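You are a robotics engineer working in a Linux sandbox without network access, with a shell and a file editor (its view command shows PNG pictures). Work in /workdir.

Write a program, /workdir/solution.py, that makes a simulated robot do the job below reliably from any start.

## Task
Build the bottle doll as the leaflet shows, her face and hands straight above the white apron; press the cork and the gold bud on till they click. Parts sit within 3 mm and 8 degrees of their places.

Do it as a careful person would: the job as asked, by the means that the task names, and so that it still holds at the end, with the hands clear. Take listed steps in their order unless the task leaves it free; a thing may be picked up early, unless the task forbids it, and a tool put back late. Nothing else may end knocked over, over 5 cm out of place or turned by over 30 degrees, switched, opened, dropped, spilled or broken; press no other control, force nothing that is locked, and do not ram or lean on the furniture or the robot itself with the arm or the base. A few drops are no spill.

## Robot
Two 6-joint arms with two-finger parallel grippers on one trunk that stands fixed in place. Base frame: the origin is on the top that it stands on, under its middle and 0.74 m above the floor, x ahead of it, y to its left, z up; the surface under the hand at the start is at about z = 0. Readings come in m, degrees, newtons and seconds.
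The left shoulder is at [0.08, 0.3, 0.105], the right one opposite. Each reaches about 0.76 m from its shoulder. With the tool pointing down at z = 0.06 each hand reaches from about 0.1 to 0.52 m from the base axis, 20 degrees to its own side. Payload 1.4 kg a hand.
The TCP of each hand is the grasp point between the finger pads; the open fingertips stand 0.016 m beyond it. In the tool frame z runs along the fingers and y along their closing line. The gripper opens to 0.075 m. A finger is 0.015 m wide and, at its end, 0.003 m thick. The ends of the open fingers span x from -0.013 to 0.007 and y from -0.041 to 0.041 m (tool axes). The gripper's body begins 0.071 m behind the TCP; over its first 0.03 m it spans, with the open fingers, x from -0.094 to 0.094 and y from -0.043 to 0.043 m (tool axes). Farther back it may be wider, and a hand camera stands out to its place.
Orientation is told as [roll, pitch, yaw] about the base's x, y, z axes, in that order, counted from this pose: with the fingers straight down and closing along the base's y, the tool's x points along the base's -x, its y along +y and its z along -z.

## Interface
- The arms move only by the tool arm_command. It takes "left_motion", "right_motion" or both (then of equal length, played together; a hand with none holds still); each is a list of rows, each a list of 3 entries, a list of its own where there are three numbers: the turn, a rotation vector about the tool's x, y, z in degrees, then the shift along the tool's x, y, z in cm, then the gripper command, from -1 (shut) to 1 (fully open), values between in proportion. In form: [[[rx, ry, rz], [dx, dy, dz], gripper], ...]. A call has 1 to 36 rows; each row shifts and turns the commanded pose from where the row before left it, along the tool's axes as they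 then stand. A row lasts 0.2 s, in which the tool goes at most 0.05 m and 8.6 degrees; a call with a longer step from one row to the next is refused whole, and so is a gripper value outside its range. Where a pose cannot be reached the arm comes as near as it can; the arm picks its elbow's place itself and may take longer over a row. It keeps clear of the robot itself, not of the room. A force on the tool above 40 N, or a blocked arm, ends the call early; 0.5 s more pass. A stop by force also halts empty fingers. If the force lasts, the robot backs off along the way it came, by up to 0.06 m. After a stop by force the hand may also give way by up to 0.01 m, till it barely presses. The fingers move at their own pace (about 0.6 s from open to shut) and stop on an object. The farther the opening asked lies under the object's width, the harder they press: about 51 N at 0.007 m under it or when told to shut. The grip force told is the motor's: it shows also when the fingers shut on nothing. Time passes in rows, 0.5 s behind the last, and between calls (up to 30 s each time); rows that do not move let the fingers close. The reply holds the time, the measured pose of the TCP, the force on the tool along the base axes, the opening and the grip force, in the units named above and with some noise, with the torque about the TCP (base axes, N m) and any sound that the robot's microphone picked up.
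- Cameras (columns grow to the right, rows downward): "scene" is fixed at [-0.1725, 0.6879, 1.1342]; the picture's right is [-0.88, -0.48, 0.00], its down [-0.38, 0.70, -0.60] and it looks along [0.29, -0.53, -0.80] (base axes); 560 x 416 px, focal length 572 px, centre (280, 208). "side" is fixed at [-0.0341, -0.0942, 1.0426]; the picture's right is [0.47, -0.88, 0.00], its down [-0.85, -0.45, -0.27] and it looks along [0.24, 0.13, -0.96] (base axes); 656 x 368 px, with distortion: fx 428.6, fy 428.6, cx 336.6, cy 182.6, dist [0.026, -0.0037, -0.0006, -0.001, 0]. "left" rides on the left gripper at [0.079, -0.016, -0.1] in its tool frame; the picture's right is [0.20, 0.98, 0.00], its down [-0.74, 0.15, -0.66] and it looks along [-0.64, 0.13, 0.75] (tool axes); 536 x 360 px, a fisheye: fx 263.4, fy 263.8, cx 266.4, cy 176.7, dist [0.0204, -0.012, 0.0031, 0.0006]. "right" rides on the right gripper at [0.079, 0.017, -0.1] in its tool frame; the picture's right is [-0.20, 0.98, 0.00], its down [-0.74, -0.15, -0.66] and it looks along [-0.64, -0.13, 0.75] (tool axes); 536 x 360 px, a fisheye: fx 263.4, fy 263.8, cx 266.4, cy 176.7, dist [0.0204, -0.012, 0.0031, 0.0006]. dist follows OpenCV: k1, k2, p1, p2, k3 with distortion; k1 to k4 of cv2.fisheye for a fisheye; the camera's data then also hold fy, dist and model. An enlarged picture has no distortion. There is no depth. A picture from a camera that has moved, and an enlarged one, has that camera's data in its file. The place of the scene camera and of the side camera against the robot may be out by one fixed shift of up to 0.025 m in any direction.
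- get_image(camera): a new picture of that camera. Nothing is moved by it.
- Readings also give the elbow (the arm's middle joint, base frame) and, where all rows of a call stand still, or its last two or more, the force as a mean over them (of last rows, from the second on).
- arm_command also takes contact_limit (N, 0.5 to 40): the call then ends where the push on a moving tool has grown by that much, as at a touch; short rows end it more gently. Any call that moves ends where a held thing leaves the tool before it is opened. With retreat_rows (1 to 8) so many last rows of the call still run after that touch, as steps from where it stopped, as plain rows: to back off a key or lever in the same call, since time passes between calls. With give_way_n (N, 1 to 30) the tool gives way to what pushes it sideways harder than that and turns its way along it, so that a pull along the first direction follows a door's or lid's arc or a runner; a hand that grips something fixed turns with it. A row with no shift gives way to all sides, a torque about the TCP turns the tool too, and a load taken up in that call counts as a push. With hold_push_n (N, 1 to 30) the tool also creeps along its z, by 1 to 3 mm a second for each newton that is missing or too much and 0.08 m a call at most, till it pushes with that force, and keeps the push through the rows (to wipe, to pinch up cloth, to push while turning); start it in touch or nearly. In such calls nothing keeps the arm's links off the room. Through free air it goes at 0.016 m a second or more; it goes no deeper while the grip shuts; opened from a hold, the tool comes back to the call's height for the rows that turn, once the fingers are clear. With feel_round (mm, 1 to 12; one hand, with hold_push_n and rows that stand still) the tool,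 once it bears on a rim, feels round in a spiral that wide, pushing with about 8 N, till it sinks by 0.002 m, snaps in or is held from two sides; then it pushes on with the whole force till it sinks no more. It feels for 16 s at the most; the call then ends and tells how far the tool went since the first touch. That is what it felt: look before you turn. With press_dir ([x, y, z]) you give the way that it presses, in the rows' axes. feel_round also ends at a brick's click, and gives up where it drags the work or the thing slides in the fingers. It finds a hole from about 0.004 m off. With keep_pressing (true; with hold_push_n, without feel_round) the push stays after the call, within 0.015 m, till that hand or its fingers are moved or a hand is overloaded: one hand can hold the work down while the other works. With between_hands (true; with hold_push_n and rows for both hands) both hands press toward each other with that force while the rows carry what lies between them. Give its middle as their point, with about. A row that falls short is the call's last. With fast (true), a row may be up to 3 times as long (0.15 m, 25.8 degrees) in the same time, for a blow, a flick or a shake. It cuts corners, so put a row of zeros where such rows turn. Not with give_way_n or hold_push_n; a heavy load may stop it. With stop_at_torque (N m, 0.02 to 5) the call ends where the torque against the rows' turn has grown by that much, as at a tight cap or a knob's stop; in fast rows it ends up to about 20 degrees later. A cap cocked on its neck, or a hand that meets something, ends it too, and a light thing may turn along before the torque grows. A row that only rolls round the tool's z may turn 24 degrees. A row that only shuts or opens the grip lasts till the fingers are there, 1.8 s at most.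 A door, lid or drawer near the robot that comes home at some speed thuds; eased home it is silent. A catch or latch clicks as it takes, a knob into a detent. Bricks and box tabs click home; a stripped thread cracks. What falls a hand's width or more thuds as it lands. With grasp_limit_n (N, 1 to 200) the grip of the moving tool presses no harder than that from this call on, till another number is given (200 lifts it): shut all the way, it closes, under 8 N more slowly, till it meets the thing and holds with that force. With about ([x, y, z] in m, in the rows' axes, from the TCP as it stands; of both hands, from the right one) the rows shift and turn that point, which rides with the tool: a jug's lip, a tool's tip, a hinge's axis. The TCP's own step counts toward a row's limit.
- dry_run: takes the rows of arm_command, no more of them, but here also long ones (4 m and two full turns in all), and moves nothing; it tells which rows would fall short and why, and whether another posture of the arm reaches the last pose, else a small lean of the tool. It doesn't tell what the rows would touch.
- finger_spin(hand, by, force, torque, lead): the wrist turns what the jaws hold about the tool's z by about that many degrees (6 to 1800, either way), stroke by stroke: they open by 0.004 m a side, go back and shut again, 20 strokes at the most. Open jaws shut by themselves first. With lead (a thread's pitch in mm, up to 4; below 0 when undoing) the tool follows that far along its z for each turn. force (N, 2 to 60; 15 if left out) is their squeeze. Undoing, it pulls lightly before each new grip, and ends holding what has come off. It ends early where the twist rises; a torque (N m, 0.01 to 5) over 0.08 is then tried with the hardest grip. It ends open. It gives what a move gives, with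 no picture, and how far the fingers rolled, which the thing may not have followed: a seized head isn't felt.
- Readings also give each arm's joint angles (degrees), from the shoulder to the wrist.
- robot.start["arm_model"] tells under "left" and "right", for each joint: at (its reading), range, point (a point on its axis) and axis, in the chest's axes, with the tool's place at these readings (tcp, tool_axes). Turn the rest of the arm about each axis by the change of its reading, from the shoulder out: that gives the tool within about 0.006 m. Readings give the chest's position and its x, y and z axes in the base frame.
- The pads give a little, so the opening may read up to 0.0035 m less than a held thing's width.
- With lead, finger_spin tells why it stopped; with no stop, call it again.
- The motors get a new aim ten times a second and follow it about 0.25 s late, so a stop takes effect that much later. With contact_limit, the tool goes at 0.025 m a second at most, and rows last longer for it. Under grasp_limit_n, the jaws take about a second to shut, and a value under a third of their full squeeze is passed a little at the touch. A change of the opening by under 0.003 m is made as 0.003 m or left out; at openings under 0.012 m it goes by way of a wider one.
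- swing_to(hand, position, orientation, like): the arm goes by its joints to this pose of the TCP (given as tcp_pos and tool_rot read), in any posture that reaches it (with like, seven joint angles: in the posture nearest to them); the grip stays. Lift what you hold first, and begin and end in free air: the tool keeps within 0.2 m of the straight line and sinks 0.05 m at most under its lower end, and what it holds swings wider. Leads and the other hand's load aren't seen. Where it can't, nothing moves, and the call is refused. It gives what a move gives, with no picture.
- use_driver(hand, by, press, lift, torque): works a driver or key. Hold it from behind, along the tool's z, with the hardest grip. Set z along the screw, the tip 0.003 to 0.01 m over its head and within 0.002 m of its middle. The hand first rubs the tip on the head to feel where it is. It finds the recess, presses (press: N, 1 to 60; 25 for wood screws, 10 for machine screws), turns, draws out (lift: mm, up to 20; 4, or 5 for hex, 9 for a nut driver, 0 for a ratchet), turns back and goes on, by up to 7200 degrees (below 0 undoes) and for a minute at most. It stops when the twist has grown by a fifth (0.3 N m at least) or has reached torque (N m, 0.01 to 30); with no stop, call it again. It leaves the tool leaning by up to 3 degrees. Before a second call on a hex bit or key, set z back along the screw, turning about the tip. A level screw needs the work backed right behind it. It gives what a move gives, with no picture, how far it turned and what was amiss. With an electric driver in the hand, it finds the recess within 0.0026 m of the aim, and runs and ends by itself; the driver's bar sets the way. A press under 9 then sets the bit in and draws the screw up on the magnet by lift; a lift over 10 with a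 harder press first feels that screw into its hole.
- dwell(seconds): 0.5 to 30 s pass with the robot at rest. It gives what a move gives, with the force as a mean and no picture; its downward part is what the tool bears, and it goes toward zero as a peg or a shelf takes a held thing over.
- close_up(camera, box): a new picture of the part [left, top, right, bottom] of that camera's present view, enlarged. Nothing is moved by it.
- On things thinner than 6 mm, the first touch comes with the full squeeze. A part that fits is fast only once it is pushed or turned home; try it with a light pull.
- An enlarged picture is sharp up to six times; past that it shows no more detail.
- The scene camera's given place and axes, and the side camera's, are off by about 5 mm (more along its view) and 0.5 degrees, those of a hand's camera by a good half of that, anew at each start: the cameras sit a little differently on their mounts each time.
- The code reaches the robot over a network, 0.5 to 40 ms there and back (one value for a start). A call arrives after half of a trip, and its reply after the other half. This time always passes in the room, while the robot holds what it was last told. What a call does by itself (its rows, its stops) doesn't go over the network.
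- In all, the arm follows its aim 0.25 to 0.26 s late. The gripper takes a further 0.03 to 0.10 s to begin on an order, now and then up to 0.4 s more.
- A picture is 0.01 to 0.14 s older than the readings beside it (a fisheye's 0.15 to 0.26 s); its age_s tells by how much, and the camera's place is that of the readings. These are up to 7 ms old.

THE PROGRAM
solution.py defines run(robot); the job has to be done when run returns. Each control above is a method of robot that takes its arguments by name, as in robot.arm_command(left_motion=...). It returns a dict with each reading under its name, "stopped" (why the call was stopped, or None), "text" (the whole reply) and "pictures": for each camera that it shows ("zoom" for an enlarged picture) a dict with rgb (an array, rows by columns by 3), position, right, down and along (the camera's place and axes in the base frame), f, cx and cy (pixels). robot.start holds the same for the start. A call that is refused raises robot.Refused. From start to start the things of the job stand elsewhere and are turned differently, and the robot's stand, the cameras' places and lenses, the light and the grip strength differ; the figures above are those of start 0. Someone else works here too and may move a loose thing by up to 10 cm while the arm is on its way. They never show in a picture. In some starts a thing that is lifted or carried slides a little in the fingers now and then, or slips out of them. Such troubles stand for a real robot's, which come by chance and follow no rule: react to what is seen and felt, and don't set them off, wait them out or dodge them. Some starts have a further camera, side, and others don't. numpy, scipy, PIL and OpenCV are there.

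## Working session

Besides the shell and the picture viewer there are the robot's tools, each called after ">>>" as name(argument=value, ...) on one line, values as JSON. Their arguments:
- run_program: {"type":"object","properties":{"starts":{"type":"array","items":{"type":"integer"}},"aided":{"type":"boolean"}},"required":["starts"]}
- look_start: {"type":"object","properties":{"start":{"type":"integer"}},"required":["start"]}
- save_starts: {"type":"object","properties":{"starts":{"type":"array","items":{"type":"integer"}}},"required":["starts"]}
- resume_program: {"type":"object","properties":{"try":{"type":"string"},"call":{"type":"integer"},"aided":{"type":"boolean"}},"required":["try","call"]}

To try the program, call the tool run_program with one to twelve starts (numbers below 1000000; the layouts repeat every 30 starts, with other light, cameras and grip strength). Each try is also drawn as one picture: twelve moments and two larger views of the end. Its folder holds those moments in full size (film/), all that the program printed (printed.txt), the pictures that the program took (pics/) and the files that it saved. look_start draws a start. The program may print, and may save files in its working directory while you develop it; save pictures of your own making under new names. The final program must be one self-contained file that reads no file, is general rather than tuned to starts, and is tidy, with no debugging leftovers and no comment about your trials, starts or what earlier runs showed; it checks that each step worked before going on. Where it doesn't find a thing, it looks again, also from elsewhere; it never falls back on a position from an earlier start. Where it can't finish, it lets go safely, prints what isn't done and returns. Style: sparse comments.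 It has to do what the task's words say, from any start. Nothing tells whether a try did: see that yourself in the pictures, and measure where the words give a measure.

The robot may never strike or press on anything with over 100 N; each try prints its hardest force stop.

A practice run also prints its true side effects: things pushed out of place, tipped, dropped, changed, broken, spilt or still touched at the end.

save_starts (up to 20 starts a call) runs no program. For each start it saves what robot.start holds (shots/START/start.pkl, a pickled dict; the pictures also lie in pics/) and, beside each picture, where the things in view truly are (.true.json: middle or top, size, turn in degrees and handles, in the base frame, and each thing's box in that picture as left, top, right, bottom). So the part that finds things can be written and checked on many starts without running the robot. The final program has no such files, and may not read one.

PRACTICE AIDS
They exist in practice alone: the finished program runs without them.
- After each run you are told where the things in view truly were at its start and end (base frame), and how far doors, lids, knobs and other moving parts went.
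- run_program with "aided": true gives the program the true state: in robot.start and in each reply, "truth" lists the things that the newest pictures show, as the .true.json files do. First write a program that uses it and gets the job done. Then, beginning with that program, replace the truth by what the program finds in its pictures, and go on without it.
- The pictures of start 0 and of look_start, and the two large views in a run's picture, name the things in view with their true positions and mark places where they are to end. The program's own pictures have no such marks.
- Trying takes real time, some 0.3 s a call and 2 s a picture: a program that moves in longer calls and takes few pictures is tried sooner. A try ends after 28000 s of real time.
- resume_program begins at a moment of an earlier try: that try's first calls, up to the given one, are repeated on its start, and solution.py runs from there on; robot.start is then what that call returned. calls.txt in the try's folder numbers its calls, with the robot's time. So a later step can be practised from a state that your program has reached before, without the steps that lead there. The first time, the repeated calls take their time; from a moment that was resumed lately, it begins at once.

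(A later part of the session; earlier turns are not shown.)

```bash
cd /workdir && cat src/j_job.py
```

```text
# ---------------------------------------------------------------- the job

# Poses of the left hand that together overlook its half of the table: x, y, heading, lean, bank.
SURVEY = [(320, 340, 20, 10, 15), (360, 460, -80, -10, -15), (320, 260, -60, 0, -15), (320, 140, 40, -10, 15)]
PUSHED, SLID = spread([3, 3, 1], [3, 3, 6]), spread(2.5, 9)
NUDGED = spread([3, 3, 0.2], [0.3, 0.3, 4])


class Job:
    def __init__(self, robot):
        self.scene = Scene(robot.start)
        self.arms = {side: Arm(robot, self.scene, side) for side in SIDE}
        self.planner, self.finder = Planner(self.scene), Finder(self.scene)
        self.done, self.clicked, self.searches = [], set(), 0

    # Getting about

    def sides_near(self, point):
        return sorted(SIDE, key=lambda side: norm(point - foot_of(side)))

    def go(self, side, T):
        scene, arm = self.scene, self.arms[side]
        crowded = scene.clearance(side, np.array([T, backed(T, -STAND_OFF)]), scene.gap[side], scene.arm_balls(other(side)), False, False)
        way = arm.route(T) if crowded.min() > 10 else None
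        if way is None:
            self.park(other(side))
            way = arm.route(T)
        if way is None:
            raise Setback(f"the {side} arm finds no free way")
        arm.travel(way)

    def park(self, side):
        arm = self.arms[side]
        if norm((arm.T - resting_pose(side))[:3, 3]) > 15:
            way = arm.route(resting_pose(side))
            if way is None:
                raise Setback(f"the {side} arm finds no way back")
            arm.travel(way)

    # Looking

    def begin(self):
        for side, arm in self.arms.items():
            arm.glide(pose(tool_rot(0, 4 * DEG), np.r_[arm.T[:2, 3], 150]), rest=0)
            arm.glide(pose(tool_rot(0, 10 * DEG), np.r_[arm.T[:2, 3] - [15, 0], 185]))
            for opening in (75, 30):
                arm.grip(opening)
                self.scene.measure_fingers(arm.picture(apply(arm.T, box([7], [-opening / 2 - 8, opening / 2 + 8], [-35, 18])), 8))
            self.park(side)

    def survey(self):
        """Wide pictures of the whole table, from somewhat other poses each time."""
        scene, finder, rng = self.scene, self.finder, np.random.default_rng(self.searches)
        finder.pictures = []
        for side, arm in self.arms.items():
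            if scene.carried(side):
                continue
            arm.grip(0)
            for x, y, *angles in SURVEY:
                heading, lean, bank = (np.array(angles) + min(self.searches, 1) * rng.uniform([-25, 0, -8], [25, 15, 8])) * DEG
                T = pose(tool_rot(SIDE[side] * heading, lean, SIDE[side] * bank), [x, SIDE[side] * y, 200])
                if self.planner.reachable(side, T) and scene.clearance(side, T[None], 0, scene.thing_balls(side)) > 14:
                    self.go(side, T)
                    finder.pictures.append(arm.picture())
            self.park(side)
            if not self.searches:
                arm.gain[:] = finder.balance(side)
        self.searches += 1
        finder.spot_fixtures()

    def look(self, side, names, moved=None):
        """One enlarged picture around the first of the things; tells whether that one was where it was thought."""
        scene, name = self.scene, names[0]
        pic = self.arms[side].picture(apply(scene.where(name), scene.shapes[name].points[:60]), 14)
        return [scene.measure(pic, other_name, moved if other_name == name else None) for other_name in names][0]

    def identify(self, side, name, spot, parent="table"):
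        radius = self.scene.shapes[name].radius
        centre = spot + (self.scene.kit[name].centre * 0.8 if parent == "table" else 0)
        return self.finder.identify(self.arms[side].picture(centre[None], 1.25 * radius + 14), name, spot, parent)

    def ground(self, name):
        """Takes a part to stand upright on the ground if it looks so."""
        scene, part = self.scene, self.scene.kit[name]
        if part.flips and tilt_of(scene.where(name)) > np.pi / 2:
            scene.recast(name, pose(rot(np.pi * EX), 2 * part.centre))
        T = scene.where(name)
        if tilt_of(T) < 9 * DEG:
            scene.stand(name, float(scene.support(T[:3, 3][None])[0]), 4)

    def face(self, name, spot, rise=55 * DEG):
        """Brings a free hand's camera to bear on a spot; tells which hand."""
        scene, distance = self.scene, 170 + 2 * self.scene.shapes[name].radius
        for reach in (distance, distance + 70):
            for side in self.sides_near(spot):
                T = None if scene.carried(side) else self.planner.view(side, spot + scene.kit[name].centre, reach, rise, skip=[name])
                if T is not None:
                    self.arms[side].grip(0)
                    self.go(side, T)
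                    return side
        return None

    def inspect(self, name, spot, rise=55 * DEG):
        side = self.face(name, spot, 35 * DEG if name in ("bottle", "bud") else rise)
        if side and self.identify(side, name, spot):
            self.ground(name)
            DBG.say("found", name, DBG.off(self.scene, name))  #D
            return True
        return False

    def inspect_cork_hole(self):
        scene = self.scene
        if scene.holder(BOARDS[0]):
            T = scene.where(BOARDS[0]) @ pose(p=CORK_HOLE)
            side = self.face("cork", T[:3, 3], 30 * DEG)
            scene.put("cork", "table", T, spread([1.5, 1.5, 0.5], [1.5, 1.5, 0]))
            if not (side and self.look(side, ["cork"], NUDGED)):
                scene.forget("cork")
        return scene.holder("cork")

    def spot(self, name):
        if name == "cork" and self.inspect_cork_hole():
            return True
        return any(self.inspect(name, spot) for spot in self.finder.candidates(name)[:2 + self.searches // 2])

    def take_stock(self):
        scene = self.scene
        self.survey()
        for name in ("bottle", "cork"):
            self.spot(name)
        scene.floor = 72.0 if scene.holder("bottle") and scene.holder("cork") else scene.floor
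        for name in scene.kit:
            if not scene.holder(name):
                self.spot(name)

    def find(self, name):
        for _ in range(3):
            self.survey()
            if self.spot(name):
                return
        raise GiveUp(f"the {name} can't be found")

    def recognise(self, side, name):
        """Checks from where the hand is that a part lies as believed; raises if plans for it have to be made anew."""
        scene, before = self.scene, self.scene.where(name)
        parent = scene.parent[name]
        if self.look(side, [name], SLID if parent in SIDE else PUSHED):
            change = untwist(inv(before) @ scene.where(name))
            if parent in SIDE or norm(change[:3]) < 8 and norm(change[3:5]) < 12 * DEG:
                return
        elif parent in SIDE:
            self.identify(side, name, scene.centre(name), side)
        else:
            spot = scene.centre(name)
            spot[2] = scene.support(spot[None])[0]
            scene.forget(name)
            if parent == "table" and self.identify(side, name, spot):
                self.ground(name)
        raise Setback(f"the {name} isn't as it was")

    # Handling

    def holds(self, side, name):
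        return self.scene.gap[side] > min(0.6 * self.scene.kit[name].width, self.scene.kit[name].width - 4.5)

    def grasp(self, side, name, G):
        scene, arm, part = self.scene, self.arms[side], self.scene.kit[name]
        opening = self.planner.opening_for(side, name, scene.where(name) @ G)
        arm.grip(opening)
        self.go(side, backed(scene.where(name) @ G, STAND_OFF))
        for back in (20, 0):
            self.recognise(side, name)
            arm.glide(backed(scene.where(name) @ G, back), 8)
        arm.settle(scene.where(name) @ G, (0.9, 0.7))
        DBG.say("grasp", name, side, "open", opening, DBG.off(scene, name), "miss", untwist(inv(scene.where(name) @ G) @ arm.T)[:3], "lag", arm.lag())  #D
        arm.grip(0)
        DBG.say("gap", scene.gap[side])  #D
        if not -6.5 < scene.gap[side] - part.width < 3 or not self.holds(side, name):
            arm.grip(opening)
            scene.loosen(name, PUSHED, part.centre)
            arm.glide(backed(arm.T, STAND_OFF), 8)
            raise Setback(f"the grip on the {name} isn't right")
        scene.hand_over(name, side)
        scene.loosen(name, spread(1.2, 3), part.centre)

    def pick(self, side, name, G):
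        arm = self.arms[side]
        self.grasp(side, name, G)
        arm.relax()
        arm.exert(self.scene.kit[name].weight)
        arm.glide(shifted(arm.T, LIFT * EZ), 6)
        self.recognise(side, name)
        DBG.say("held", name, untwist(self.scene.local[name] @ G) / spread(1, 1), DBG.off(self.scene, name))  #D

    def release(self, side, name, parent):
        scene, arm = self.scene, self.arms[side]
        opening = self.planner.opening_for(side, name, arm.T, None, (14, 8), 0.5) or scene.kit[name].width + 8
        arm.exert(0)
        arm.relax()
        scene.hand_over(name, parent)
        away = backed(arm.T, np.array([6, 20, STAND_OFF]))
        arm.grip(opening)
        for T, speed in zip(away, (3, 5, 10)):
            arm.nudge(T, speed)

    def set_down(self, side, name, goal):
        scene, arm, part = self.scene, self.arms[side], self.scene.kit[name]
        self.go(side, shifted(goal @ inv(scene.local[name]), LIFT * EZ))
        self.recognise(side, name)
        H = goal @ inv(scene.local[name])
        corners = hand_shape(round(part.width + 14))
        H = shifted(H, max(0, 0.8 - (scene.above_ground(apply(H, corners.V)) - corners.V_padding).min()) * EZ)
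        if not self.planner.reachable(side, H):
            raise Setback(f"the {name} has shifted in the fingers")
        arm.glide(shifted(H, 5 * EZ), 6)
        arm.nudge(shifted(H, 2 * EZ))
        arm.nudge(shifted(H, -0.3 * EZ))
        self.release(side, name, "table")
        scene.loosen(name, spread([1.5, 1.5, 2], [2, 2, 2]) * (1 + tilt_of(goal) / (8 * DEG)), part.centre)
        self.recognise(side, name)
        self.ground(name)
        DBG.say("set down", name, DBG.off(scene, name))  #D

    def watch(self, side, name, poses):
        """Brings the other hand's camera to see the doll from the side; tells whether it got there."""
        scene, part, watcher = self.scene, self.scene.kit[name], other(side)
        point = apply(scene.where("bottle"), [(0.7 * min(part.entry, STEM_TOP) + 0.3 * part.seat) * EZ])[0]
        across = bearing(poses[0][:3, 1]) + np.array([0, np.pi])
        for distance in (235, 290):
            T = self.planner.view(watcher, point, distance, 12 * DEG, across, ["bottle", name, *scene.on_doll()], poses)
            if T is not None:
                self.arms[watcher].grip(0)
                self.go(watcher, T)
                return True
        self.park(watcher)
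        return False

    def check_bottle(self, side):
        """Looks whether the doll still stands where it was."""
        scene = self.scene
        if not self.look(side, ["bottle"], NUDGED):
            scene.forget("bottle")
            raise Setback("the bottle isn't where it was")

    def line_up(self, side, name, watched):
        """Measures the held part against the neck or stem under it."""
        scene, part = self.scene, self.scene.kit[name]
        spindle, frame = scene.spindle(name)
        top = min(part.entry, NECK_TOP if spindle == "bottle" else STEM_TOP)
        points = np.vstack([apply(scene.where(name), part.shape.points[:60]), apply(frame, [top * EZ, (top - 55) * EZ])])
        points = points[points[:, 2] < top + 85]
        sure = []
        for viewer in [side] + [other(side)] * watched:
            pic = self.arms[viewer].picture(points, 16)
            held = scene.measure(pic, name, SLID if viewer == side else None)
            below = [scene.measure(pic, thing) for thing in dict.fromkeys([spindle, *scene.on_doll()[-1:]])]
            sure.append((held, any(below)))
        if not sure[0][0]:
            self.recognise(side, name)
        if not np.any(sure, 0)[1]:
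            raise Setback(f"the {spindle} isn't seen under the {name}")

    def thread(self, side, name, goal):
        scene, arm, part = self.scene, self.arms[side], self.scene.kit[name]
        spin = bearing((inv(scene.spindle(name)[1]) @ goal)[:3, 0])

        def hand_at(height):
            return scene.spindle(name)[1] @ pose(rotz(spin), height * EZ) @ inv(scene.local[name])

        heights = np.linspace(part.entry + HOVER, part.seat, 4)
        watched = self.watch(side, name, [hand_at(h) for h in heights] + [backed(hand_at(part.seat), STAND_OFF)])
        if watched:
            self.check_bottle(other(side))
        self.go(side, hand_at(part.entry + HOVER))
        for height in (6, 2):
            self.line_up(side, name, watched)
            if not self.planner.reachable(side, np.array([hand_at(h) for h in heights])):
                raise Setback(f"the {name} has shifted in the fingers")
            arm.nudge(hand_at(part.entry + height))
            mouth = apply(scene.local[name], [(min(part.entry, NECK_TOP) - part.entry) * (name == "cork") * EZ])[0]
            arm.settle(hand_at(part.entry + height), (0.2 + 0.15 * height, 1.2), mouth)
        DBG.say("aligned", name, "watched", watched, (inv(scene.spindle(name)[1]) @ scene.where(name))[:3, 3], "lag", arm.lag(), DBG.off(scene, name), "|", DBG.off(scene, "bottle"))  #D
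        self.lower(side, name, hand_at)
        if watched:
            self.look(other(side), ["bottle"], NUDGED)
            self.look(other(side), [name], spread([0.5, 0.5, 4], [2, 2, 12]))

    def height_on_doll(self, name):
        return (inv(self.scene.where("bottle")) @ self.scene.where(name))[2, 3]

    def lower(self, side, name, hand_at):
        """Guides the held part down to its seat, presses it home if it clicks, and lets go."""
        scene, arm, part = self.scene, self.arms[side], self.scene.kit[name]
        height, arm.clicked = self.height_on_doll(name), False
        bottom = part.entry - 4 if part.clicks else part.seat + 0.3
        while height > bottom:
            height = max(height - (3 if height > part.entry - 7 else 10 if height > part.seat + 14 else 4), bottom)
            arm.nudge(hand_at(height), 3.5)
            behind = self.height_on_doll(name) - height
            DBG.note("lower", round(height, 1), round(behind, 1), (inv(scene.spindle(name)[1]) @ scene.where(name))[:2, 3], "lag", arm.lag(), scene.reply[side + "_contact_force"])  #D
            if behind > 2 and arm.lag()[2] < -4.2:
                if height + behind > (part.entry - 2 if part.clicks else part.seat + 3):
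                    raise Setback(f"the {name} sticks")
                break
        if part.clicks:
            self.press(side, name)
        DBG.say("seated", name, np.array(scene.misfit(name)) / [1, 1, DEG, DEG], arm.clicked, "|", DBG.off(scene, "bottle"))  #D
        self.release(side, name, "bottle")
        self.drop_in(name)

    def press(self, side, name):
        """Pushes harder and harder till the part clicks, then eases off."""
        arm, newtons = self.arms[side], 0.0
        try:
            while not arm.clicked and newtons < 33 and arm.can_bear(newtons + 3) and self.scene.misfit(name)[1] > -14:
                newtons += 1.5 if newtons < 3 else 3
                arm.bear_down(newtons)
                DBG.note("press", newtons, np.array(self.scene.misfit(name)) / [1, 1, DEG, DEG], "lag", arm.lag(), self.scene.reply[side + "_contact_force"], arm.clicked, self.scene.gap[side])  #D
            for less in np.arange(newtons - 6, 0, -6):
                arm.bear_down(less)
        finally:
            if arm.clicked:
                self.clicked.add(name)

    def drop_in(self, name):
        """Takes a part that was let go on the neck or stem to have come to rest on its seat."""
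        scene, part = self.scene, self.scene.kit[name]
        spin = 0 if name == "cork" else bearing((inv(scene.where("bottle")) @ scene.where(name))[:3, 0])
        scene.put(name, "bottle", pose(rotz(spin), part.seat * EZ), spread([0.5, 0.5, 0.7], [1, 1, 4 * (part.faces or name == "necklace")]))
        scene.loosen("bottle", spread([1.5, 1.5, 0.02], [0.05, 0.05, 2]))

    def adjust(self, name):
        """Takes hold of a part on the doll again, to turn it or press it home."""
        scene = self.scene
        moves = {side: self.planner.onto_doll(side, name) for side in SIDE}
        if not any(moves.values()):
            raise Setback(f"the {name} can't be gripped on the doll")
        side = min((side for side in SIDE if moves[side]), key=lambda side: moves[side][0])
        _, G, goal = moves[side]
        spin = bearing((inv(scene.spindle(name)[1]) @ goal)[:3, 0])
        self.park(other(side))
        self.grasp(side, name, G)
        self.recognise(side, name)

        def hand_at(height):
            return scene.spindle(name)[1] @ pose(rotz(spin), height * EZ) @ inv(scene.local[name])

        self.arms[side].settle(hand_at(self.height_on_doll(name) + 0.5), (1, 1.5))
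        self.lower(side, name, hand_at)

    def see_front(self, height, rise):
        """Looks at the doll from as near its front as a free hand gets; tells which hand."""
        scene, doll = self.scene, self.scene.where("bottle")
        point = apply(doll, [height * EZ])[0]
        for side in sorted(SIDE, key=lambda side: doll[:3, 0] @ unit(point - foot_of(side))):
            T = self.planner.view(side, point, 260, rise, bearing(-doll[:3, 0]), ["bottle", *scene.on_doll()])
            if T is not None and not scene.carried(side):
                self.arms[side].grip(0)
                self.go(side, T)
                self.check_bottle(side)
                return side
        raise Setback("there is no view of the bottle")

    def sits(self, name):
        """Tells whether a part on the doll sits as it should."""
        scene, part = self.scene, self.scene.kit[name]
        height = max(0.75 * part.seat + 15, part.seat + part.shape.V[:, 2].max() - 70)
        if not self.look(self.see_front(height, 22 * DEG), [name], spread([0.5, 0.5, 4], [2, 2, 12])):
            scene.forget(name)
            raise Setback(f"the {name} isn't on the doll")
        beside, above, tilt, turn = scene.misfit(name)
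        DBG.say("sits", name, np.array([beside, above, tilt / DEG, turn / DEG]), DBG.off(scene, name), "|", DBG.off(scene, "bottle"))  #D
        return beside < 2.5 and abs(above) < 2.5 and abs(turn) < 4 * DEG and (name in self.clicked or not part.clicks)

    # Steps

    def place_bottle(self):
        """One step toward the bottle standing between the arms, its apron to the right one; True once it does."""
        scene, planner = self.scene, self.planner
        for _ in range(2):
            if scene.parent["bottle"] == "table" and scene.turn_doubt("bottle") > 4 * DEG:
                self.see_front(55, 35 * DEG)
        T, spot, side = scene.where("bottle"), planner.work_spot(), scene.parent["bottle"]
        if side in SIDE:
            move = planner.bottle_move(side, spot)
            self.set_down(side, "bottle", move[2] if move else pose(rotz(bearing(T[:3, 0])), T[:3, 3] * [1, 1, 0]))
            return False
        if tilt_of(T) < 5 * DEG and norm(T[:3, 3] - spot) < 30 and abs(wrap(bearing(T[:3, 0]) - FRONT)) < 20 * DEG:
            return True
        moves = [(move[0], side, move[1]) for side in SIDE if (move := planner.bottle_move(side, spot))]
        if not moves:
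            return tilt_of(T) < 5 * DEG
        _, side, G = min(moves, key=lambda move: move[0])
        self.pick(side, "bottle", G)
        return False

    def place(self, name):
        """One step toward the part sitting on the doll; True once it does."""
        scene, planner, parent = self.scene, self.planner, self.scene.parent[name]
        if parent == "bottle":
            if self.sits(name):
                return True
            self.adjust(name)
        elif parent in SIDE:
            if move := planner.onto_doll(parent, name):
                self.thread(parent, name, move[2])
            elif move := planner.turn_over(parent, name):
                self.set_down(parent, name, move[2])
            else:
                raise Setback(f"there is no place for the {name}")
        else:
            for side in self.sides_near(scene.centre(name)):
                move = planner.onto_doll(side, name)
                DBG.say("plan", name, side, move and round(move[0], 2))  #D
                if move := move or planner.turn_over(side, name):
                    self.pick(side, name, move[1])
                    return False
            scene.forget(name)
            raise Setback(f"the {name} can't be gripped")
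        return False

    def recover(self):
        """Gets the hands clear of the doll, and notes what they have lost."""
        scene = self.scene
        for side, arm in self.arms.items():
            for name in [name for name in scene.kit if scene.parent.get(name) == side]:
                part = scene.kit[name]
                threaded = name != "bottle" and scene.holder("bottle") and scene.misfit(name)[0] < 8
                threaded = threaded and self.height_on_doll(name) < part.entry + 4
                arm.send([arm.aim], 2)
                if threaded and (part.clicks and self.height_on_doll(name) < part.entry - 5 or not self.holds(side, name)):
                    self.release(side, name, "bottle")
                    self.drop_in(name)
                elif threaded:
                    arm.glide(shifted(arm.T, (part.entry + HOVER - self.height_on_doll(name)) * EZ), 6)
                    scene.loosen("bottle", NUDGED / 2)
                elif not self.holds(side, name):
                    scene.forget(name)

    def build(self):
        scene = self.scene
        self.begin()
        self.take_stock()
        scene.floor = 0.0
        for name in scene.kit:
            for _ in range(18):
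                try:
                    for needed in ("bottle", name):
                        if not scene.holder(needed):
                            self.find(needed)
                    if self.place_bottle() if name == "bottle" else self.place(name):
                        self.done.append(name)
                        DBG.say("DONE", name)  #D
                        break
                except Setback as setback:
                    DBG.say("SETBACK", setback)  #D
                    if DBG.enough(): raise GiveUp("debug")  #D
                    self.recover()
            else:
                raise GiveUp(f"the {name} won't go on")
        for side in SIDE:
            self.park(side)


def run(robot):
    job = Job(robot)
    try:
        job.build()
        print("The doll is built.")
    except (GiveUp, Setback) as reason:
        DBG.say("GIVE UP", reason)  #D
        print(f"Stopped: {reason}. Not done: " + ", ".join(name for name in job.scene.kit if name not in job.done))
```

```bash
cd /workdir && cat dev/debug.py dev/lib.py dev/build.py dev/fk.sh dev/n.sh dev/ed.py; wc -l dev/fake.py; ls runs/013_start29 runs/013_start14
```

```text
import pickle, time, traceback
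np.set_printoptions(precision=1, suppress=True, linewidth=220)
TRUE = {'doll head': 'head', 'yarn pad': 'pad', 'large water pot': 'large pot', 'small water pot': 'small pot', 'gold bud': 'bud',
        'dress bottle': 'bottle', 'yarn sash': 'sash', 'bodice': 'bodice', 'pearl necklace': 'necklace', 'long-stemmed cork': 'cork',
        'bodice board': 'left board', 'bead board': 'right board', 'doll leaflet': 'leaflet'}
BBOX = {'head': [-5.8, 0, 18], 'bodice': [5.0, 0, 14], 'cork': [0, 0, 48.2], 'left board': [0, 0, 9], 'right board': [0, 0, 14],
        'leaflet': [89.5, 0, 133], 'bottle': [0, 0, 65], 'sash': [0, 0, 5], 'necklace': [0, 0, 4.5], 'pad': [0, 0, 4],
        'large pot': [0, 0, 14], 'small pot': [0, 0, 11], 'bud': [0, 0, 11]}


class Debug:
    def open(s, robot):
        s.r, s.Refused, s.start = robot, robot.Refused, robot.start
        s.f, s.t, s.truth, s.npic, s.meas, s.cpu0 = open('notes.txt', 'w'), 0.0, {}, 0, [], time.process_time()
        s.calls = [('start', {}, s.strip(robot.start))]
        s.fine = open('fine.txt', 'w')
        return s

    def strip(s, r):
        for t in r.get('truth', []):
            if t['name'] in TRUE:
                s.truth[TRUE[t['name']]] = t
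        s.t = r.get('t', s.t)
        out = dict(r)
        out['pictures'] = {k: {a: b for a, b in p.items() if a != 'rgb'} for k, p in r.get('pictures', {}).items()}
        return out

    def __getattr__(s, n):
        if n not in ('arm_command', 'get_image', 'close_up', 'dwell', 'dry_run'):
            raise AttributeError(n)

        def f(**k):
            r = getattr(s.r, n)(**k)
            s.calls.append((n, k, s.strip(r)))
            s.npic += n in ('get_image', 'close_up')
            odd = [x for x in r if not x.startswith(('left_', 'right_', 'chest')) and x not in ('stopped', 'text', 't', 'truth', 'pictures') and 'times;' not in x and 'joints allow' not in x and x != 'taken']
            if r.get('stopped') or odd:
                s.say('  reply:', r.get('stopped'), [(x, r[x]) for x in odd])
            return r
        return f

    def enough(s):
        s.setbacks = s.__dict__.get('setbacks', 0) + 1
        return s.setbacks > 7

    def head(s):
        return f'[{len(s.calls) - 1} {s.t:.0f}s c{time.process_time() - s.cpu0:.0f}]'

    def say(s, *a):
        print(s.head(), *a, file=s.f, flush=True)
        s.note(*a)

    def note(s, *a):
        print(s.head(), *a, file=s.fine, flush=True)

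    def off(s, scene, name):
        if name not in s.truth or name not in scene.parent:
            return ''
        t, T = s.truth[name], scene.where(name)
        d = apply(T, [BBOX[name]])[0] - 1000 * np.array(t['centre'])
        yaw = wrap(bearing(T[:3, 0]) - (t['yaw'] + (90 if name.endswith(('board', 'leaflet')) else -90)) * DEG) / DEG
        return f"off{d} tilt {tilt_of(T) / DEG:.1f}/{t['tilt']}" + (f' dyaw {yaw:.1f}' if name in ('bottle', 'bodice', 'head', 'left board', 'right board', 'leaflet') else '')

    def measured(s, scene, pic, name, M, fit, paint, loose, surprise, seen):
        side = pic.camera
        d = untwist(inv(M) @ fit.T)
        s.note(f'   see p{s.npic} {side[0]} {name} sc {fit.score:.2f} n {fit.count} pt {paint:.2f} {"LOOSE " * loose}su {surprise:.1f} '
               f'{"" if seen else "UNSEEN "}d {norm(d[:3]):.1f} {norm(d[3:]) / DEG:.1f}', s.off(scene, name))
        back = inv(scene.where(side + ' camera'))
        s.meas.append(dict(pic=getattr(pic, 'number', s.npic), call=len(s.calls) - 1, side=side, name=name, M=M, T=fit.T, score=fit.score, count=fit.count, paint=paint,
                           seen=seen, gap=dict(scene.gap), gain=pic.gain, camera=inv(back), parent=scene.parent.get(name),
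                           poses={n: back @ scene.where(n) for n in scene.things() + list(SIDE)}, truth=s.truth.get(name)))

    def close(s):
        s.say('end; pictures', s.npic)
        pickle.dump(dict(calls=s.calls, meas=s.meas), open('log.pkl', 'wb'))


DBG = Debug()
import pickle,time,sys,glob,os,json
for f in sorted(glob.glob('/workdir/src/*.py')): exec(compile(open(f).read(),f,'exec'))
exec(open('/workdir/dev/debug.py').read())
np.set_printoptions(precision=2,suppress=True,linewidth=200)
_s=open('/workdir/dev/models.py').read();exec(_s[_s.index('def overlay'):])
class Quiet:
    def __getattr__(s,n): return lambda *a,**k: ''
DBG=Quiet()
def rgb_of(f): return cv2.imread(f)[...,::-1].copy()
class Run:
    def __init__(s,d):
        s.dir=d;L=pickle.load(open(d+'/log.pkl','rb'));s.calls,s.meas=L['calls'],L['meas']
        s.files=sorted(f for f in glob.glob(d+'/pics/*.png') if not os.path.basename(f).startswith('000_'))
        s.files.sort(key=lambda f:int(os.path.basename(f).split('_')[0]))
        s.piccalls=[i for i,c in enumerate(s.calls) if c[0] in('get_image','close_up')]
        s.start=s.calls[0][2]
        for k,p in s.start['pictures'].items():
            if os.path.exists(f'{d}/pics/000_{k}.png'): p['rgb']=rgb_of(f'{d}/pics/000_{k}.png')
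    def data(s,n):
        c=s.calls[s.piccalls[n-1]];d=dict(list(c[2]['pictures'].values())[0]);d['rgb']=rgb_of(s.files[n-1]);return d,c[1]['camera']
    def pic(s,n): return Picture(*s.data(n))
    def reply(s,n):
        return next(c[2] for c in s.calls[s.piccalls[n-1]::-1] if 'left_tcp_pos' in c[2])
    def truth(s,n=None):
        out={}
        for c in s.calls[:1 if n is None else s.piccalls[n-1]+1]: out.update({TRUE[t['name']]:t for t in c[2].get('truth',[]) if t['name'] in TRUE})
        return out
def scatter(panels,cols,size=(260,200)):
    ims=[]
    for title,x,y,lim in panels:
        im=np.full((size[1],size[0],3),255,np.uint8);x0,x1,y0,y1=lim
        P=lambda a,b:(int((a-x0)/(x1-x0)*size[0]),int((y1-b)/(y1-y0)*size[1]))
        cv2.line(im,P(x0,0),P(x1,0),(190,)*3);cv2.line(im,P(0,y0),P(0,y1),(190,)*3);cv2.rectangle(im,(0,0),size,(0,0,0))
        for a,b in zip(x,y): cv2.circle(im,P(a,np.clip(b,y0,y1)),2,(200,0,0),-1)
        cv2.putText(im,title,(4,14),0,.45,(0,0,0));ims.append(im)
    cv2.imwrite('/tmp/a.png',np.vstack([np.hstack(ims[i:i+cols]) for i in range(0,len(ims),cols)]))
import sys,glob,re
mode=sys.argv[1] if len(sys.argv)>1 else 'dev'
src=''.join(open(f).read() for f in sorted(glob.glob('/workdir/src/*.py')))
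if mode=='final':
    src=''.join(l for l in src.splitlines(True) if not l.rstrip().endswith('#D'))
    assert 'DBG' not in src
else:
    src+=open('/workdir/dev/debug.py').read()
    for f in sys.argv[2:]: src+='\n'+open(f).read()
    src+='''
_run = run
def run(robot):
    try:
        _run(DBG.open(robot))
    except Exception:
        DBG.say(traceback.format_exc())
        print(traceback.format_exc()[-400:])
    finally:
        DBG.close()
'''
compile(src,'solution.py','exec')
open('/workdir/solution.py','w').write(src);print(len(src.splitlines()),'lines')
#!/bin/bash
cd /workdir; export OMP_NUM_THREADS=1 OPENBLAS_NUM_THREADS=1
timeout 570 python3 dev/fake.py - $1 > /tmp/f0.txt 2>&1 &
timeout 570 python3 dev/fake.py - $2 > /tmp/f1.txt 2>&1; wait; cat /tmp/f0.txt /tmp/f1.txt | cut -c1-300 | uniq -f2 | head -70
#!/bin/bash
# n.sh run from [to] [file]
awk -F'[][ ]' -v a=$2 -v b=${3:-99999} '$2>=a && $2<=b' /workdir/runs/$1/${4:-notes}.txt | cut -c1-${W:-200} | head -${H:-70}
def edit(p,*pairs):
    p='/workdir/'+p;s=open(p).read()
    for a,b in zip(pairs[::2],pairs[1::2]):
        if isinstance(a,tuple):
            i=s.index(a[0]);j=s.index(a[1],i) if a[1] else len(s);s=s[:i]+b+s[j:]
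        else:
            assert s.count(a)==1,(p,s.count(a),a)
            s=s.replace(a,b)
    open(p,'w').write(s)
73 dev/fake.py
runs/013_start14:
calls.txt
film
film.png
fine.txt
log.pkl
notes.txt
pics
printed.txt
solution.py

runs/013_start29:
calls.txt
film
film.png
fine.txt
log.pkl
notes.txt
pics
printed.txt
solution.py
```

```bash
cd /workdir && cat dev/fake.py; cat /tmp/col2.py /tmp/st.py; cat dev/showp.py
```

```text
# kinematic dry run of the job with perfect sight
exec(open('/workdir/dev/lib.py').read())
np.set_printoptions(precision=1)
_kit=make_kit();make_kit=lambda:_kit
class Fake:
    class Refused(Exception): pass
    def __init__(s,start):
        s.start=start;s.T={k:read_pose(start,k) for k in SIDE};s.gap={k:75. for k in SIDE};s.t=0;s.n=0;s.job=None
    def arm_command(s,**k):
        (key,rows),=k.items();side=key[:-7];s.n+=1
        for w,d,g in rows:
            assert norm(w)<=8.6 and norm(d)<=5,(w,d)
            s.T[side]=s.T[side]@twist(np.r_[np.array(d)*10,np.array(w)*DEG]);s.t+=.2
            if slack_of(inverse(s.T[side],side))<-1*DEG: DBG.say('SLACK',inverse(s.T[side],side)/DEG)
        s.gap[side]=(g+1)*37.5;a=s.job.arms[side];Tr=dict(s.T)
        if a.force.any():
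            q=q0=inverse(s.T[side],side)
            for _ in range(30): q=q+.5*(q0-pushing(q,side,a.force))
            Tr[side]=forward(q,side)
            if a.force[2]<-1:
                n=[n for n in s.job.scene.kit if s.job.scene.parent.get(n)==side][0];Tr[side]=shifted(s.job.scene.read[side],-s.job.scene.misfit(n)[1]*EZ)
                if a.force[2]==-18: LOG.append(f'lean{np.arccos(-Tr[side][2,2])/DEG:.0f} dq{np.abs(q0-q).max()/DEG:.0f}')
        sc=s.job.scene;s.t+=.5
        for n,p in sc.kit.items():
            if sc.holder(n) and g==-1 and hand_shape(int(p.width-4)).distance(apply(inv(sc.where(side))@sc.where(n),p.shape.points)).min()<0: s.gap[side]=p.width
        r={'stopped':None,'text':'','heard':'snap' if a.force[2]<-16 else None,'t':s.t}
        for k in SIDE: r.update({k+'_tcp_pos':Tr[k][:3,3]/1000,k+'_tool_rot':Rotation.from_matrix(Tr[k][:3,:3]@DOWN).as_euler('xyz',True),k+'_finger_gap':s.gap[k]/1000,k+'_contact_force':[0,0,0]})
        return r
class D3(Quiet):
    def say(s,*a):
        if VERB or a[0] in('SETBACK','GIVE UP','SLACK'): print('  ',f'{time.time()-T0:.0f}',*a,flush=True)
        if a[0]=='plan': LOG.append(f'{a[1][:5]} {a[3]}')
        if a[0]=='set down': LOG.append('sd')
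        if len(LOG)>26 or LOG[-12:].count('sd')>3: raise GiveUp('loop')
        if a[0]=='aligned' and not a[3]: LOG.append('UNWATCHED')
DBG=D3();VERB=len(sys.argv)>3
def truth_of(n):
    out={}
    for f in glob.glob(f'shots/{n}/pics/*.true.json'): out.update({TRUE[t['name']]:t for t in json.load(open(f))['things'] if t['name'] in TRUE})
    return out
class J(Job):
    def begin(s):
        for side,a in s.arms.items(): a.glide(pose(tool_rot(0,10*DEG),np.r_[a.T[:2,3]-[15,0],185]));s.park(side)
    def take_stock(s):
        rng=np.random.default_rng(N);sc=s.scene
        for n,t in sorted(truth_of(N).items(),key=lambda x:x[0] in sc.kit):
            R=rotz((t['yaw']+(-90 if n in sc.kit else 90))*DEG);c=1000*np.array(t['centre']);p=c-R@BBOX[n]
            if n not in sc.kit: p[2]=0
            elif 3<t['tilt']<177:
                best=None
                for a in rng.uniform(0,6.28,72):
                    Q=rot(t['tilt']*DEG*(rotz(a)@EX))@R;T=pose(Q,c-Q@BBOX[n]);X=apply(T,sc.shapes[n].points);T=shifted(T,(18*(c[2]>30)-X[:,2].min())*EZ)
                    sc.floor=-50;d=sc.above_ground(apply(T,sc.shapes[n].points)).min();d=abs(d)
                    if best is None or d<best[0]: best=d,T
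                R,p=best[1][:3,:3],best[1][:3,3]
            else: p[2]=18 if n=='cork' or t['foot_top_z'][0]>.01 else 0
            sc.put(n,'table',pose(R,p),spread(.1,.1))
        sc.floor=72
        for n in sc.kit:
            c=sc.centre(n);c[2]=sc.support(c[None])[0]
            if not s.face(n,c): LOG.append('NOVIEW '+n)
    def look(s,*a): return True
    def line_up(s,*a): pass
    def find(s,n): raise GiveUp(n)
    def ground(s,n):
        sc=s.scene;T=sc.where(n)
        if tilt_of(T)<(40 if sc.kit[n].flips else 22)*DEG: sc.put(n,'table',pose(swing(T[:3,2],EZ)@T[:3,:3],np.r_[T[:2,3],sc.support(T[None,:3,3])[0]]),spread(.1,.1))
        LOG.append(f't{tilt_of(T)/DEG:.0f}')
for N in (range(int(sys.argv[1]),int(sys.argv[2])) if sys.argv[1]!='-' else eval(sys.argv[2]+',')):
    T0=time.time();LOG=[];r=Fake(pickle.load(open(f'shots/{N}/start.pkl','rb')));j=J(r.start and r);r.job=j
    try: j.build()
    except (GiveUp,Setback) as e: LOG.append('FAIL '+str(e))
    print(N,f'{time.time()-T0:.0f}s {r.t:.0f}s {r.n}',j.scene.where('bottle')[:2,3],', '.join(LOG),flush=True)
exec(open('/workdir/dev/lib.py').read())
S=pickle.load(open('/tmp/col.pkl','rb'));P=[]
for c,v in S.items():
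    F=np.vstack([x[2] for x in v]);h=HUES[colour(c)];al=F[:,1:]@h;ac=F[:,2]*h[0]-F[:,1]*h[1]
    print(f'{c:7s}',len(v),'level',np.percentile(F[:,0],[5,50,95]),'along',np.percentile(al,[5,50,95]),'across',np.percentile(ac,[5,50,95]),'model',PAINTS[colour(c)][[0,3,4,5]],round(float(norm(PAINTS[colour(c)][1:3])),2),'lik',np.percentile([np.sqrt(likeness(x[2],colour(c))).mean() for x in v if len(x[2])>10],[0,10,50]))
    k=np.random.default_rng(0).permutation(len(F))[:900]
    P+=[(c+' level/along',F[k,0]-3,al[k],(0,2.7,-.2,1.7)),(c+' ab',F[k,1],F[k,2],(-1.2,1.5,-1.2,1.5))]
P+=[('',[],[],(0,1,0,1))]*(-len(P)%6);scatter(P,6,(250,220))
exec(open('/workdir/dev/lib.py').read())
import collections
D=collections.defaultdict(list)
for d in sorted(glob.glob('runs/0*')):
    if not os.path.exists(d+'/log.pkl') or d<'runs/008': continue
    r=Run(d)
    for m in r.meas:
        t=m['truth']
        if t is None or m['name'] not in BBOX or m['name'].endswith(('board','let')): continue
        T=m['camera']@m['T'];off=norm(apply(T,[BBOX[m['name']]])[0]-1000*np.array(t['centre']))
        D[m['name']].append((off,m['score'],m['paint'],m['count'],m['seen'],m['parent'] in SIDE,abs(tilt_of(T)/DEG-t['tilt'])))
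for n,v in D.items():
    v=np.array(v,float);g=v[(v[:,0]<9)&(v[:,3]>=30)&((v[:,6]<8)|(v[:,6]>172))]
    print(f'{n:10s}',len(v),len(g),'score',np.percentile(g[:,1],[0,5,50]),'paint',np.percentile(g[:,2],[0,5,50]),'unseen',int((g[:,4]==0).sum()))
print(len(glob.glob('runs/*/pics/*.png')))
exec(open('/workdir/dev/lib.py').read())
kit=make_kit();ims=[];size=int(os.environ.get('S',500))
for a in sys.argv[1:]:
    if '_' in a: r=Run('runs/'+a);continue
    n=int(a);pic=r.pic(n);m=[m for m in r.meas if m['pic']==n][0];sh=kit[m['name']].shape
    X,mm,inn,out=sh.outline(inv(m['T'])[:3,3],900);uv=pic.project(apply(m['T'],X))+.5
    c=(uv.min(0)+uv.max(0))/2;h=(uv.max(0)-uv.min(0)).max()*.56;s=size/2/h
    A=np.array([[s,0,size/2-s*(c[0]-.5)-.5],[0,s,size/2-s*(c[1]-.5)-.5]]);im=cv2.warpAffine(pic.rgb[...,::-1],A,(size,size),flags=cv2.INTER_CUBIC)
    im=(255*(im/255.)**.7).astype(np.uint8)
    for u in (uv-c)*s+size/2: cv2.circle(im,(int(u[0]),int(u[1])),1,(0,255,0),-1)
    ims.append(im)
cv2.imwrite('/tmp/a.png',np.hstack(ims))
```

```bash
cd /workdir && python3 /tmp/col2.py; cat dev/colours.py | head -30; W=230 H=45 dev/n.sh 013_start29 250
```

```text
yellow  78 level [4.28 5.1  5.47] along [0.36 0.66 0.82] across [-0.16 -0.06  0.04] model [5.1  0.75 0.26 0.15] 0.61 lik [0.69 0.73 0.79]
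white   111 level [4.58 5.23 5.59] along [-0.05  0.08  0.46] across [-0.04 -0.    0.07] model [5.25 0.5  0.17 0.12] 0.09 lik [0.17 0.25 0.83]
blue    10 level [3.87 4.84 5.25] along [0.18 0.84 0.92] across [-0.11 -0.02  0.03] model [4.9  0.75 0.3  0.16] 0.78 lik [0.51 0.52 0.89]
orange  14 level [3.81 4.79 5.28] along [0.26 1.   1.31] across [-0.06 -0.    0.04] model [4.85 0.75 0.25 0.13] 0.99 lik [0.52 0.52 0.74]
pink    14 level [4.2  5.12 5.58] along [0.27 0.44 0.54] across [-0.01  0.04  0.12] model [5.15 0.75 0.2  0.13] 0.47 lik [0.66 0.71 0.83]
skin    139 level [4.25 4.73 5.2 ] along [0.33 0.57 0.74] across [-0.04 -0.01  0.04] model [4.9  0.75 0.2  0.12] 0.62 lik [0.51 0.75 0.86]
black   20 level [2.91 3.96 4.71] along [-0.02  0.05  0.45] across [-0.05 -0.01  0.04] model [3.95 0.55 0.3  0.14] 0.12 lik [0.53 0.55 0.79]
gold    47 level [4.19 4.59 5.18] along [0.22 0.88 1.27] across [-0.08  0.06  0.18] model [4.5  0.75 0.24 0.19] 1.02 lik [0.34 0.47 0.62]
green   72 level [3.69 4.29 4.81] along [0.08 0.36 0.53] across [-0.29  0.03  0.11] model [4.35 0.8  0.27 0.16] 0.43 lik [0.68 0.73 0.81]
stem    42 level [4.16 4.83 5.31] along [0.21 0.42 0.56] across [-0.04  0.    0.03] model [5.   0.75 0.2  0.13] 0.51 lik [0.57 0.65 0.86]
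red     48 level [4.3  4.71 5.03] along [0.59 1.09 1.53] across [-0.08 -0.04  0.18] model [4.85 0.75 0.42 0.14] 1.0 lik [0.7  0.74 0.81]
exec(open('/workdir/dev/lib.py').read())
import collections
kit=make_kit();S=collections.defaultdict(list)
for d in sorted(glob.glob('runs/0*')):
    if not os.path.exists(d+'/log.pkl') or d<'runs/008': continue
    r=Run(d);cnt=collections.Counter()
    for m in r.meas[::-1]:
        t=m['truth'];n=m['name']
        if t is None or n not in kit or m['count']<60 or m['score']<.22 or cnt[n]>7: continue
        T=m['camera']@m['T']
        if norm(apply(T,[BBOX[n]])[0]-1000*np.array(t['centre']))>9 or 8<abs(tilt_of(T)/DEG-t['tilt'])<172: continue
        if n in('bottle','head','bodice') and t['tilt']<5 and abs(wrap(bearing(T[:3,0])-(t['yaw']-90)*DEG))>.15: continue
        cnt[n]+=1;pic=r.pic(m['pic']);pic.gain=m['gain']
        cov=[(kit[k].shape,P) for k,P in m['poses'].items() if k in kit and k!=n]+[(hand_shape(round(m['gap'][s]),s!=m['side']),m['poses'][s]) for s in SIDE]
        X,p=kit[n].shape.facing(inv(m['T'])[:3,3],500);X=apply(m['T'],X);ok=in_view(pic,X,cov)&(p!=ANY)
        if ok.sum()<8: continue
        F=features(sample(pic,pic.project(X[ok])[None],1.4))[0]
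        for c in np.unique(p[ok]): S[COLOUR_NAMES[c]].append((d,n,F[p[ok]==c][:60]))
pickle.dump(dict(S),open('/tmp/col.pkl','wb'))
[252 375s c68]   reply: None [('heard', 'snap')]
[254 378s c68] seated cork [ 0.8 -1.2  0.9  0. ] True | off[ 3.4  0.  -0.1] tilt 0.1/0 dyaw -0.3
[267 396s c70] sits cork [0.1 0.1 0.8 0. ] off[3.  0.  0.3] tilt 0.8/1 | off[ 3.7  0.3 -0.1] tilt 0.1/0 dyaw -0.1
[267 396s c70] DONE cork
[267 396s c71] plan head right 1.26
[274 408s c72] grasp head right open 61 off[ 1.3 -4.   0.2] tilt 0.1/0 dyaw -0.5 miss [-0.6 -0.2 -0.3] lag [-2.   1.1 -2.4]
[275 409s c72] gap 36.4
[278 413s c72] held head [ 0.1  0.  -2.  -0.9 -0.3 -0.3] off[ 1.3 -4.6  0.1] tilt 1.4/1 dyaw -0.8
[292 431s c75] aligned head watched True [  0.2  -0.2 241.7] lag [-1.  -0.1  1.6] off[ 1.8 -0.6 -0.1] tilt 0.9/1 dyaw -0.1 | off[ 3.7  0.  -0.1] tilt 0.1/0 dyaw 0.0
[307 453s c75] seated head [0.3 1.9 1.  0.2] False | off[ 2.7  0.  -0.1] tilt 0.1/1 dyaw 0.0
[318 465s c77] sits head [0.1 0.8 1.2 1.1] off[ 1.9 -0.8 -0.1] tilt 1.3/1 dyaw 0.7 | off[ 3.9  0.3 -0. ] tilt 0.1/0 dyaw -0.4
[318 465s c77] DONE head
[318 465s c78] plan pad right 1.7
[325 476s c79] grasp pad right open 50 off[ 1.1 -0.2  0.1] tilt 0.1/0 miss [-0.  -0.7  0.7] lag [-0.9 -0.5  0.3]
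[326 478s c79] gap 27.7
[329 481s c79] held pad [-0.9 -0.4  0.  -0.2  0.7  0. ] off[ 1.9 -0.7  0.6] tilt 0.7/0
[331 483s c80] SETBACK the bottle isn't where it was
[343 505s c85] found bottle off[ 5.7 -4.4 -0.1] tilt 0.0/0 dyaw 94.7
[345 510s c86] SETBACK the bottle isn't where it was
[355 530s c90] found bottle off[ 5.1 -3.9 -0.1] tilt 0.1/0 dyaw 145.9
[375 554s c93] aligned pad watched True [ -0.2   0.  241.7] lag [-0.4 -1.5  2.4] off[ 3.6 -0.   0. ] tilt 0.5/1 | off[ 3.1 -0.1  0.1] tilt 0.2/0 dyaw 149.0
[387 571s c93] seated pad [0.5 0.8 0.6 0. ] False | off[ 3.1 -0.1  0.1] tilt 0.2/0 dyaw 149.0
[399 586s c96] sits pad [0.1 0.2 0.7 0. ] off[ 3.4 -1.  -0.7] tilt 0.4/0 | off[ 3.5 -0.6  0. ] tilt 0.3/0 dyaw 146.5
[399 586s c96] DONE pad
[418 625s c103] found large pot off[ 0.6 -1.9  0.1] tilt 0.0/0
[418 625s c103] plan large pot right 0.73
[425 636s c104] grasp large pot right open 64 off[ 0.2 -2.1  0.1] tilt 0.1/0 miss [ 0.5 -0.1 -0. ] lag [2.7 0.8 0.9]
[426 637s c104] gap 39.199999999999996
[430 640s c106] SETBACK the large pot isn't as it was
[433 647s c107] SETBACK the bottle isn't where it was
[455 694s c118] found bottle off[ 4.8 -3.4 -0.1] tilt 0.1/0 dyaw 141.6
[457 698s c118] SETBACK the bottle isn't where it was
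[469 721s c123] found bottle off[ 4.9 -3.4 -0.1] tilt 0.1/0 dyaw 143.4
[471 725s c124] SETBACK the bottle isn't where it was
[481 746s c127] found bottle off[ 5.  -3.2 -0.1] tilt 0.1/0 dyaw 93.9
[483 750s c128] SETBACK the bottle isn't where it was
[495 773s c133] found bottle off[ 4.6 -2.7 -0.1] tilt 0.1/0 dyaw 136.1
[515 797s c137] aligned large pot watched True [ -1.3   0.2 242.1] lag [ 2.7 -0.   1.2] off[ 2.2 -1.3 -0.6] tilt 0.5/1 | off[ 2.3 -0.1  0. ] tilt 0.1/0 dyaw 137.8
[526 811s c137] seated large pot [0.3 0.9 0.4 0. ] False | off[ 2.3 -0.1  0. ] tilt 0.1/0 dyaw 137.8
[537 824s c140] sits large pot [0.4 0.5 0.3 0. ] off[ 2.4 -0.8 -0.5] tilt 0.4/0 | off[ 3.1 -0.5  0. ] tilt 0.2/0 dyaw 144.4
[537 824s c140] DONE large pot
[537 824s c140] plan small pot right 0.85
[548 840s c141] grasp small pot right open 54 off[-0.6 -1.4  0.1] tilt 0.0/0 miss [-0.4  0.4  0.3] lag [-1.5 -0.7 -0.4]
[549 842s c141] gap 29.5
[553 845s c143] SETBACK the small pot isn't as it was
```

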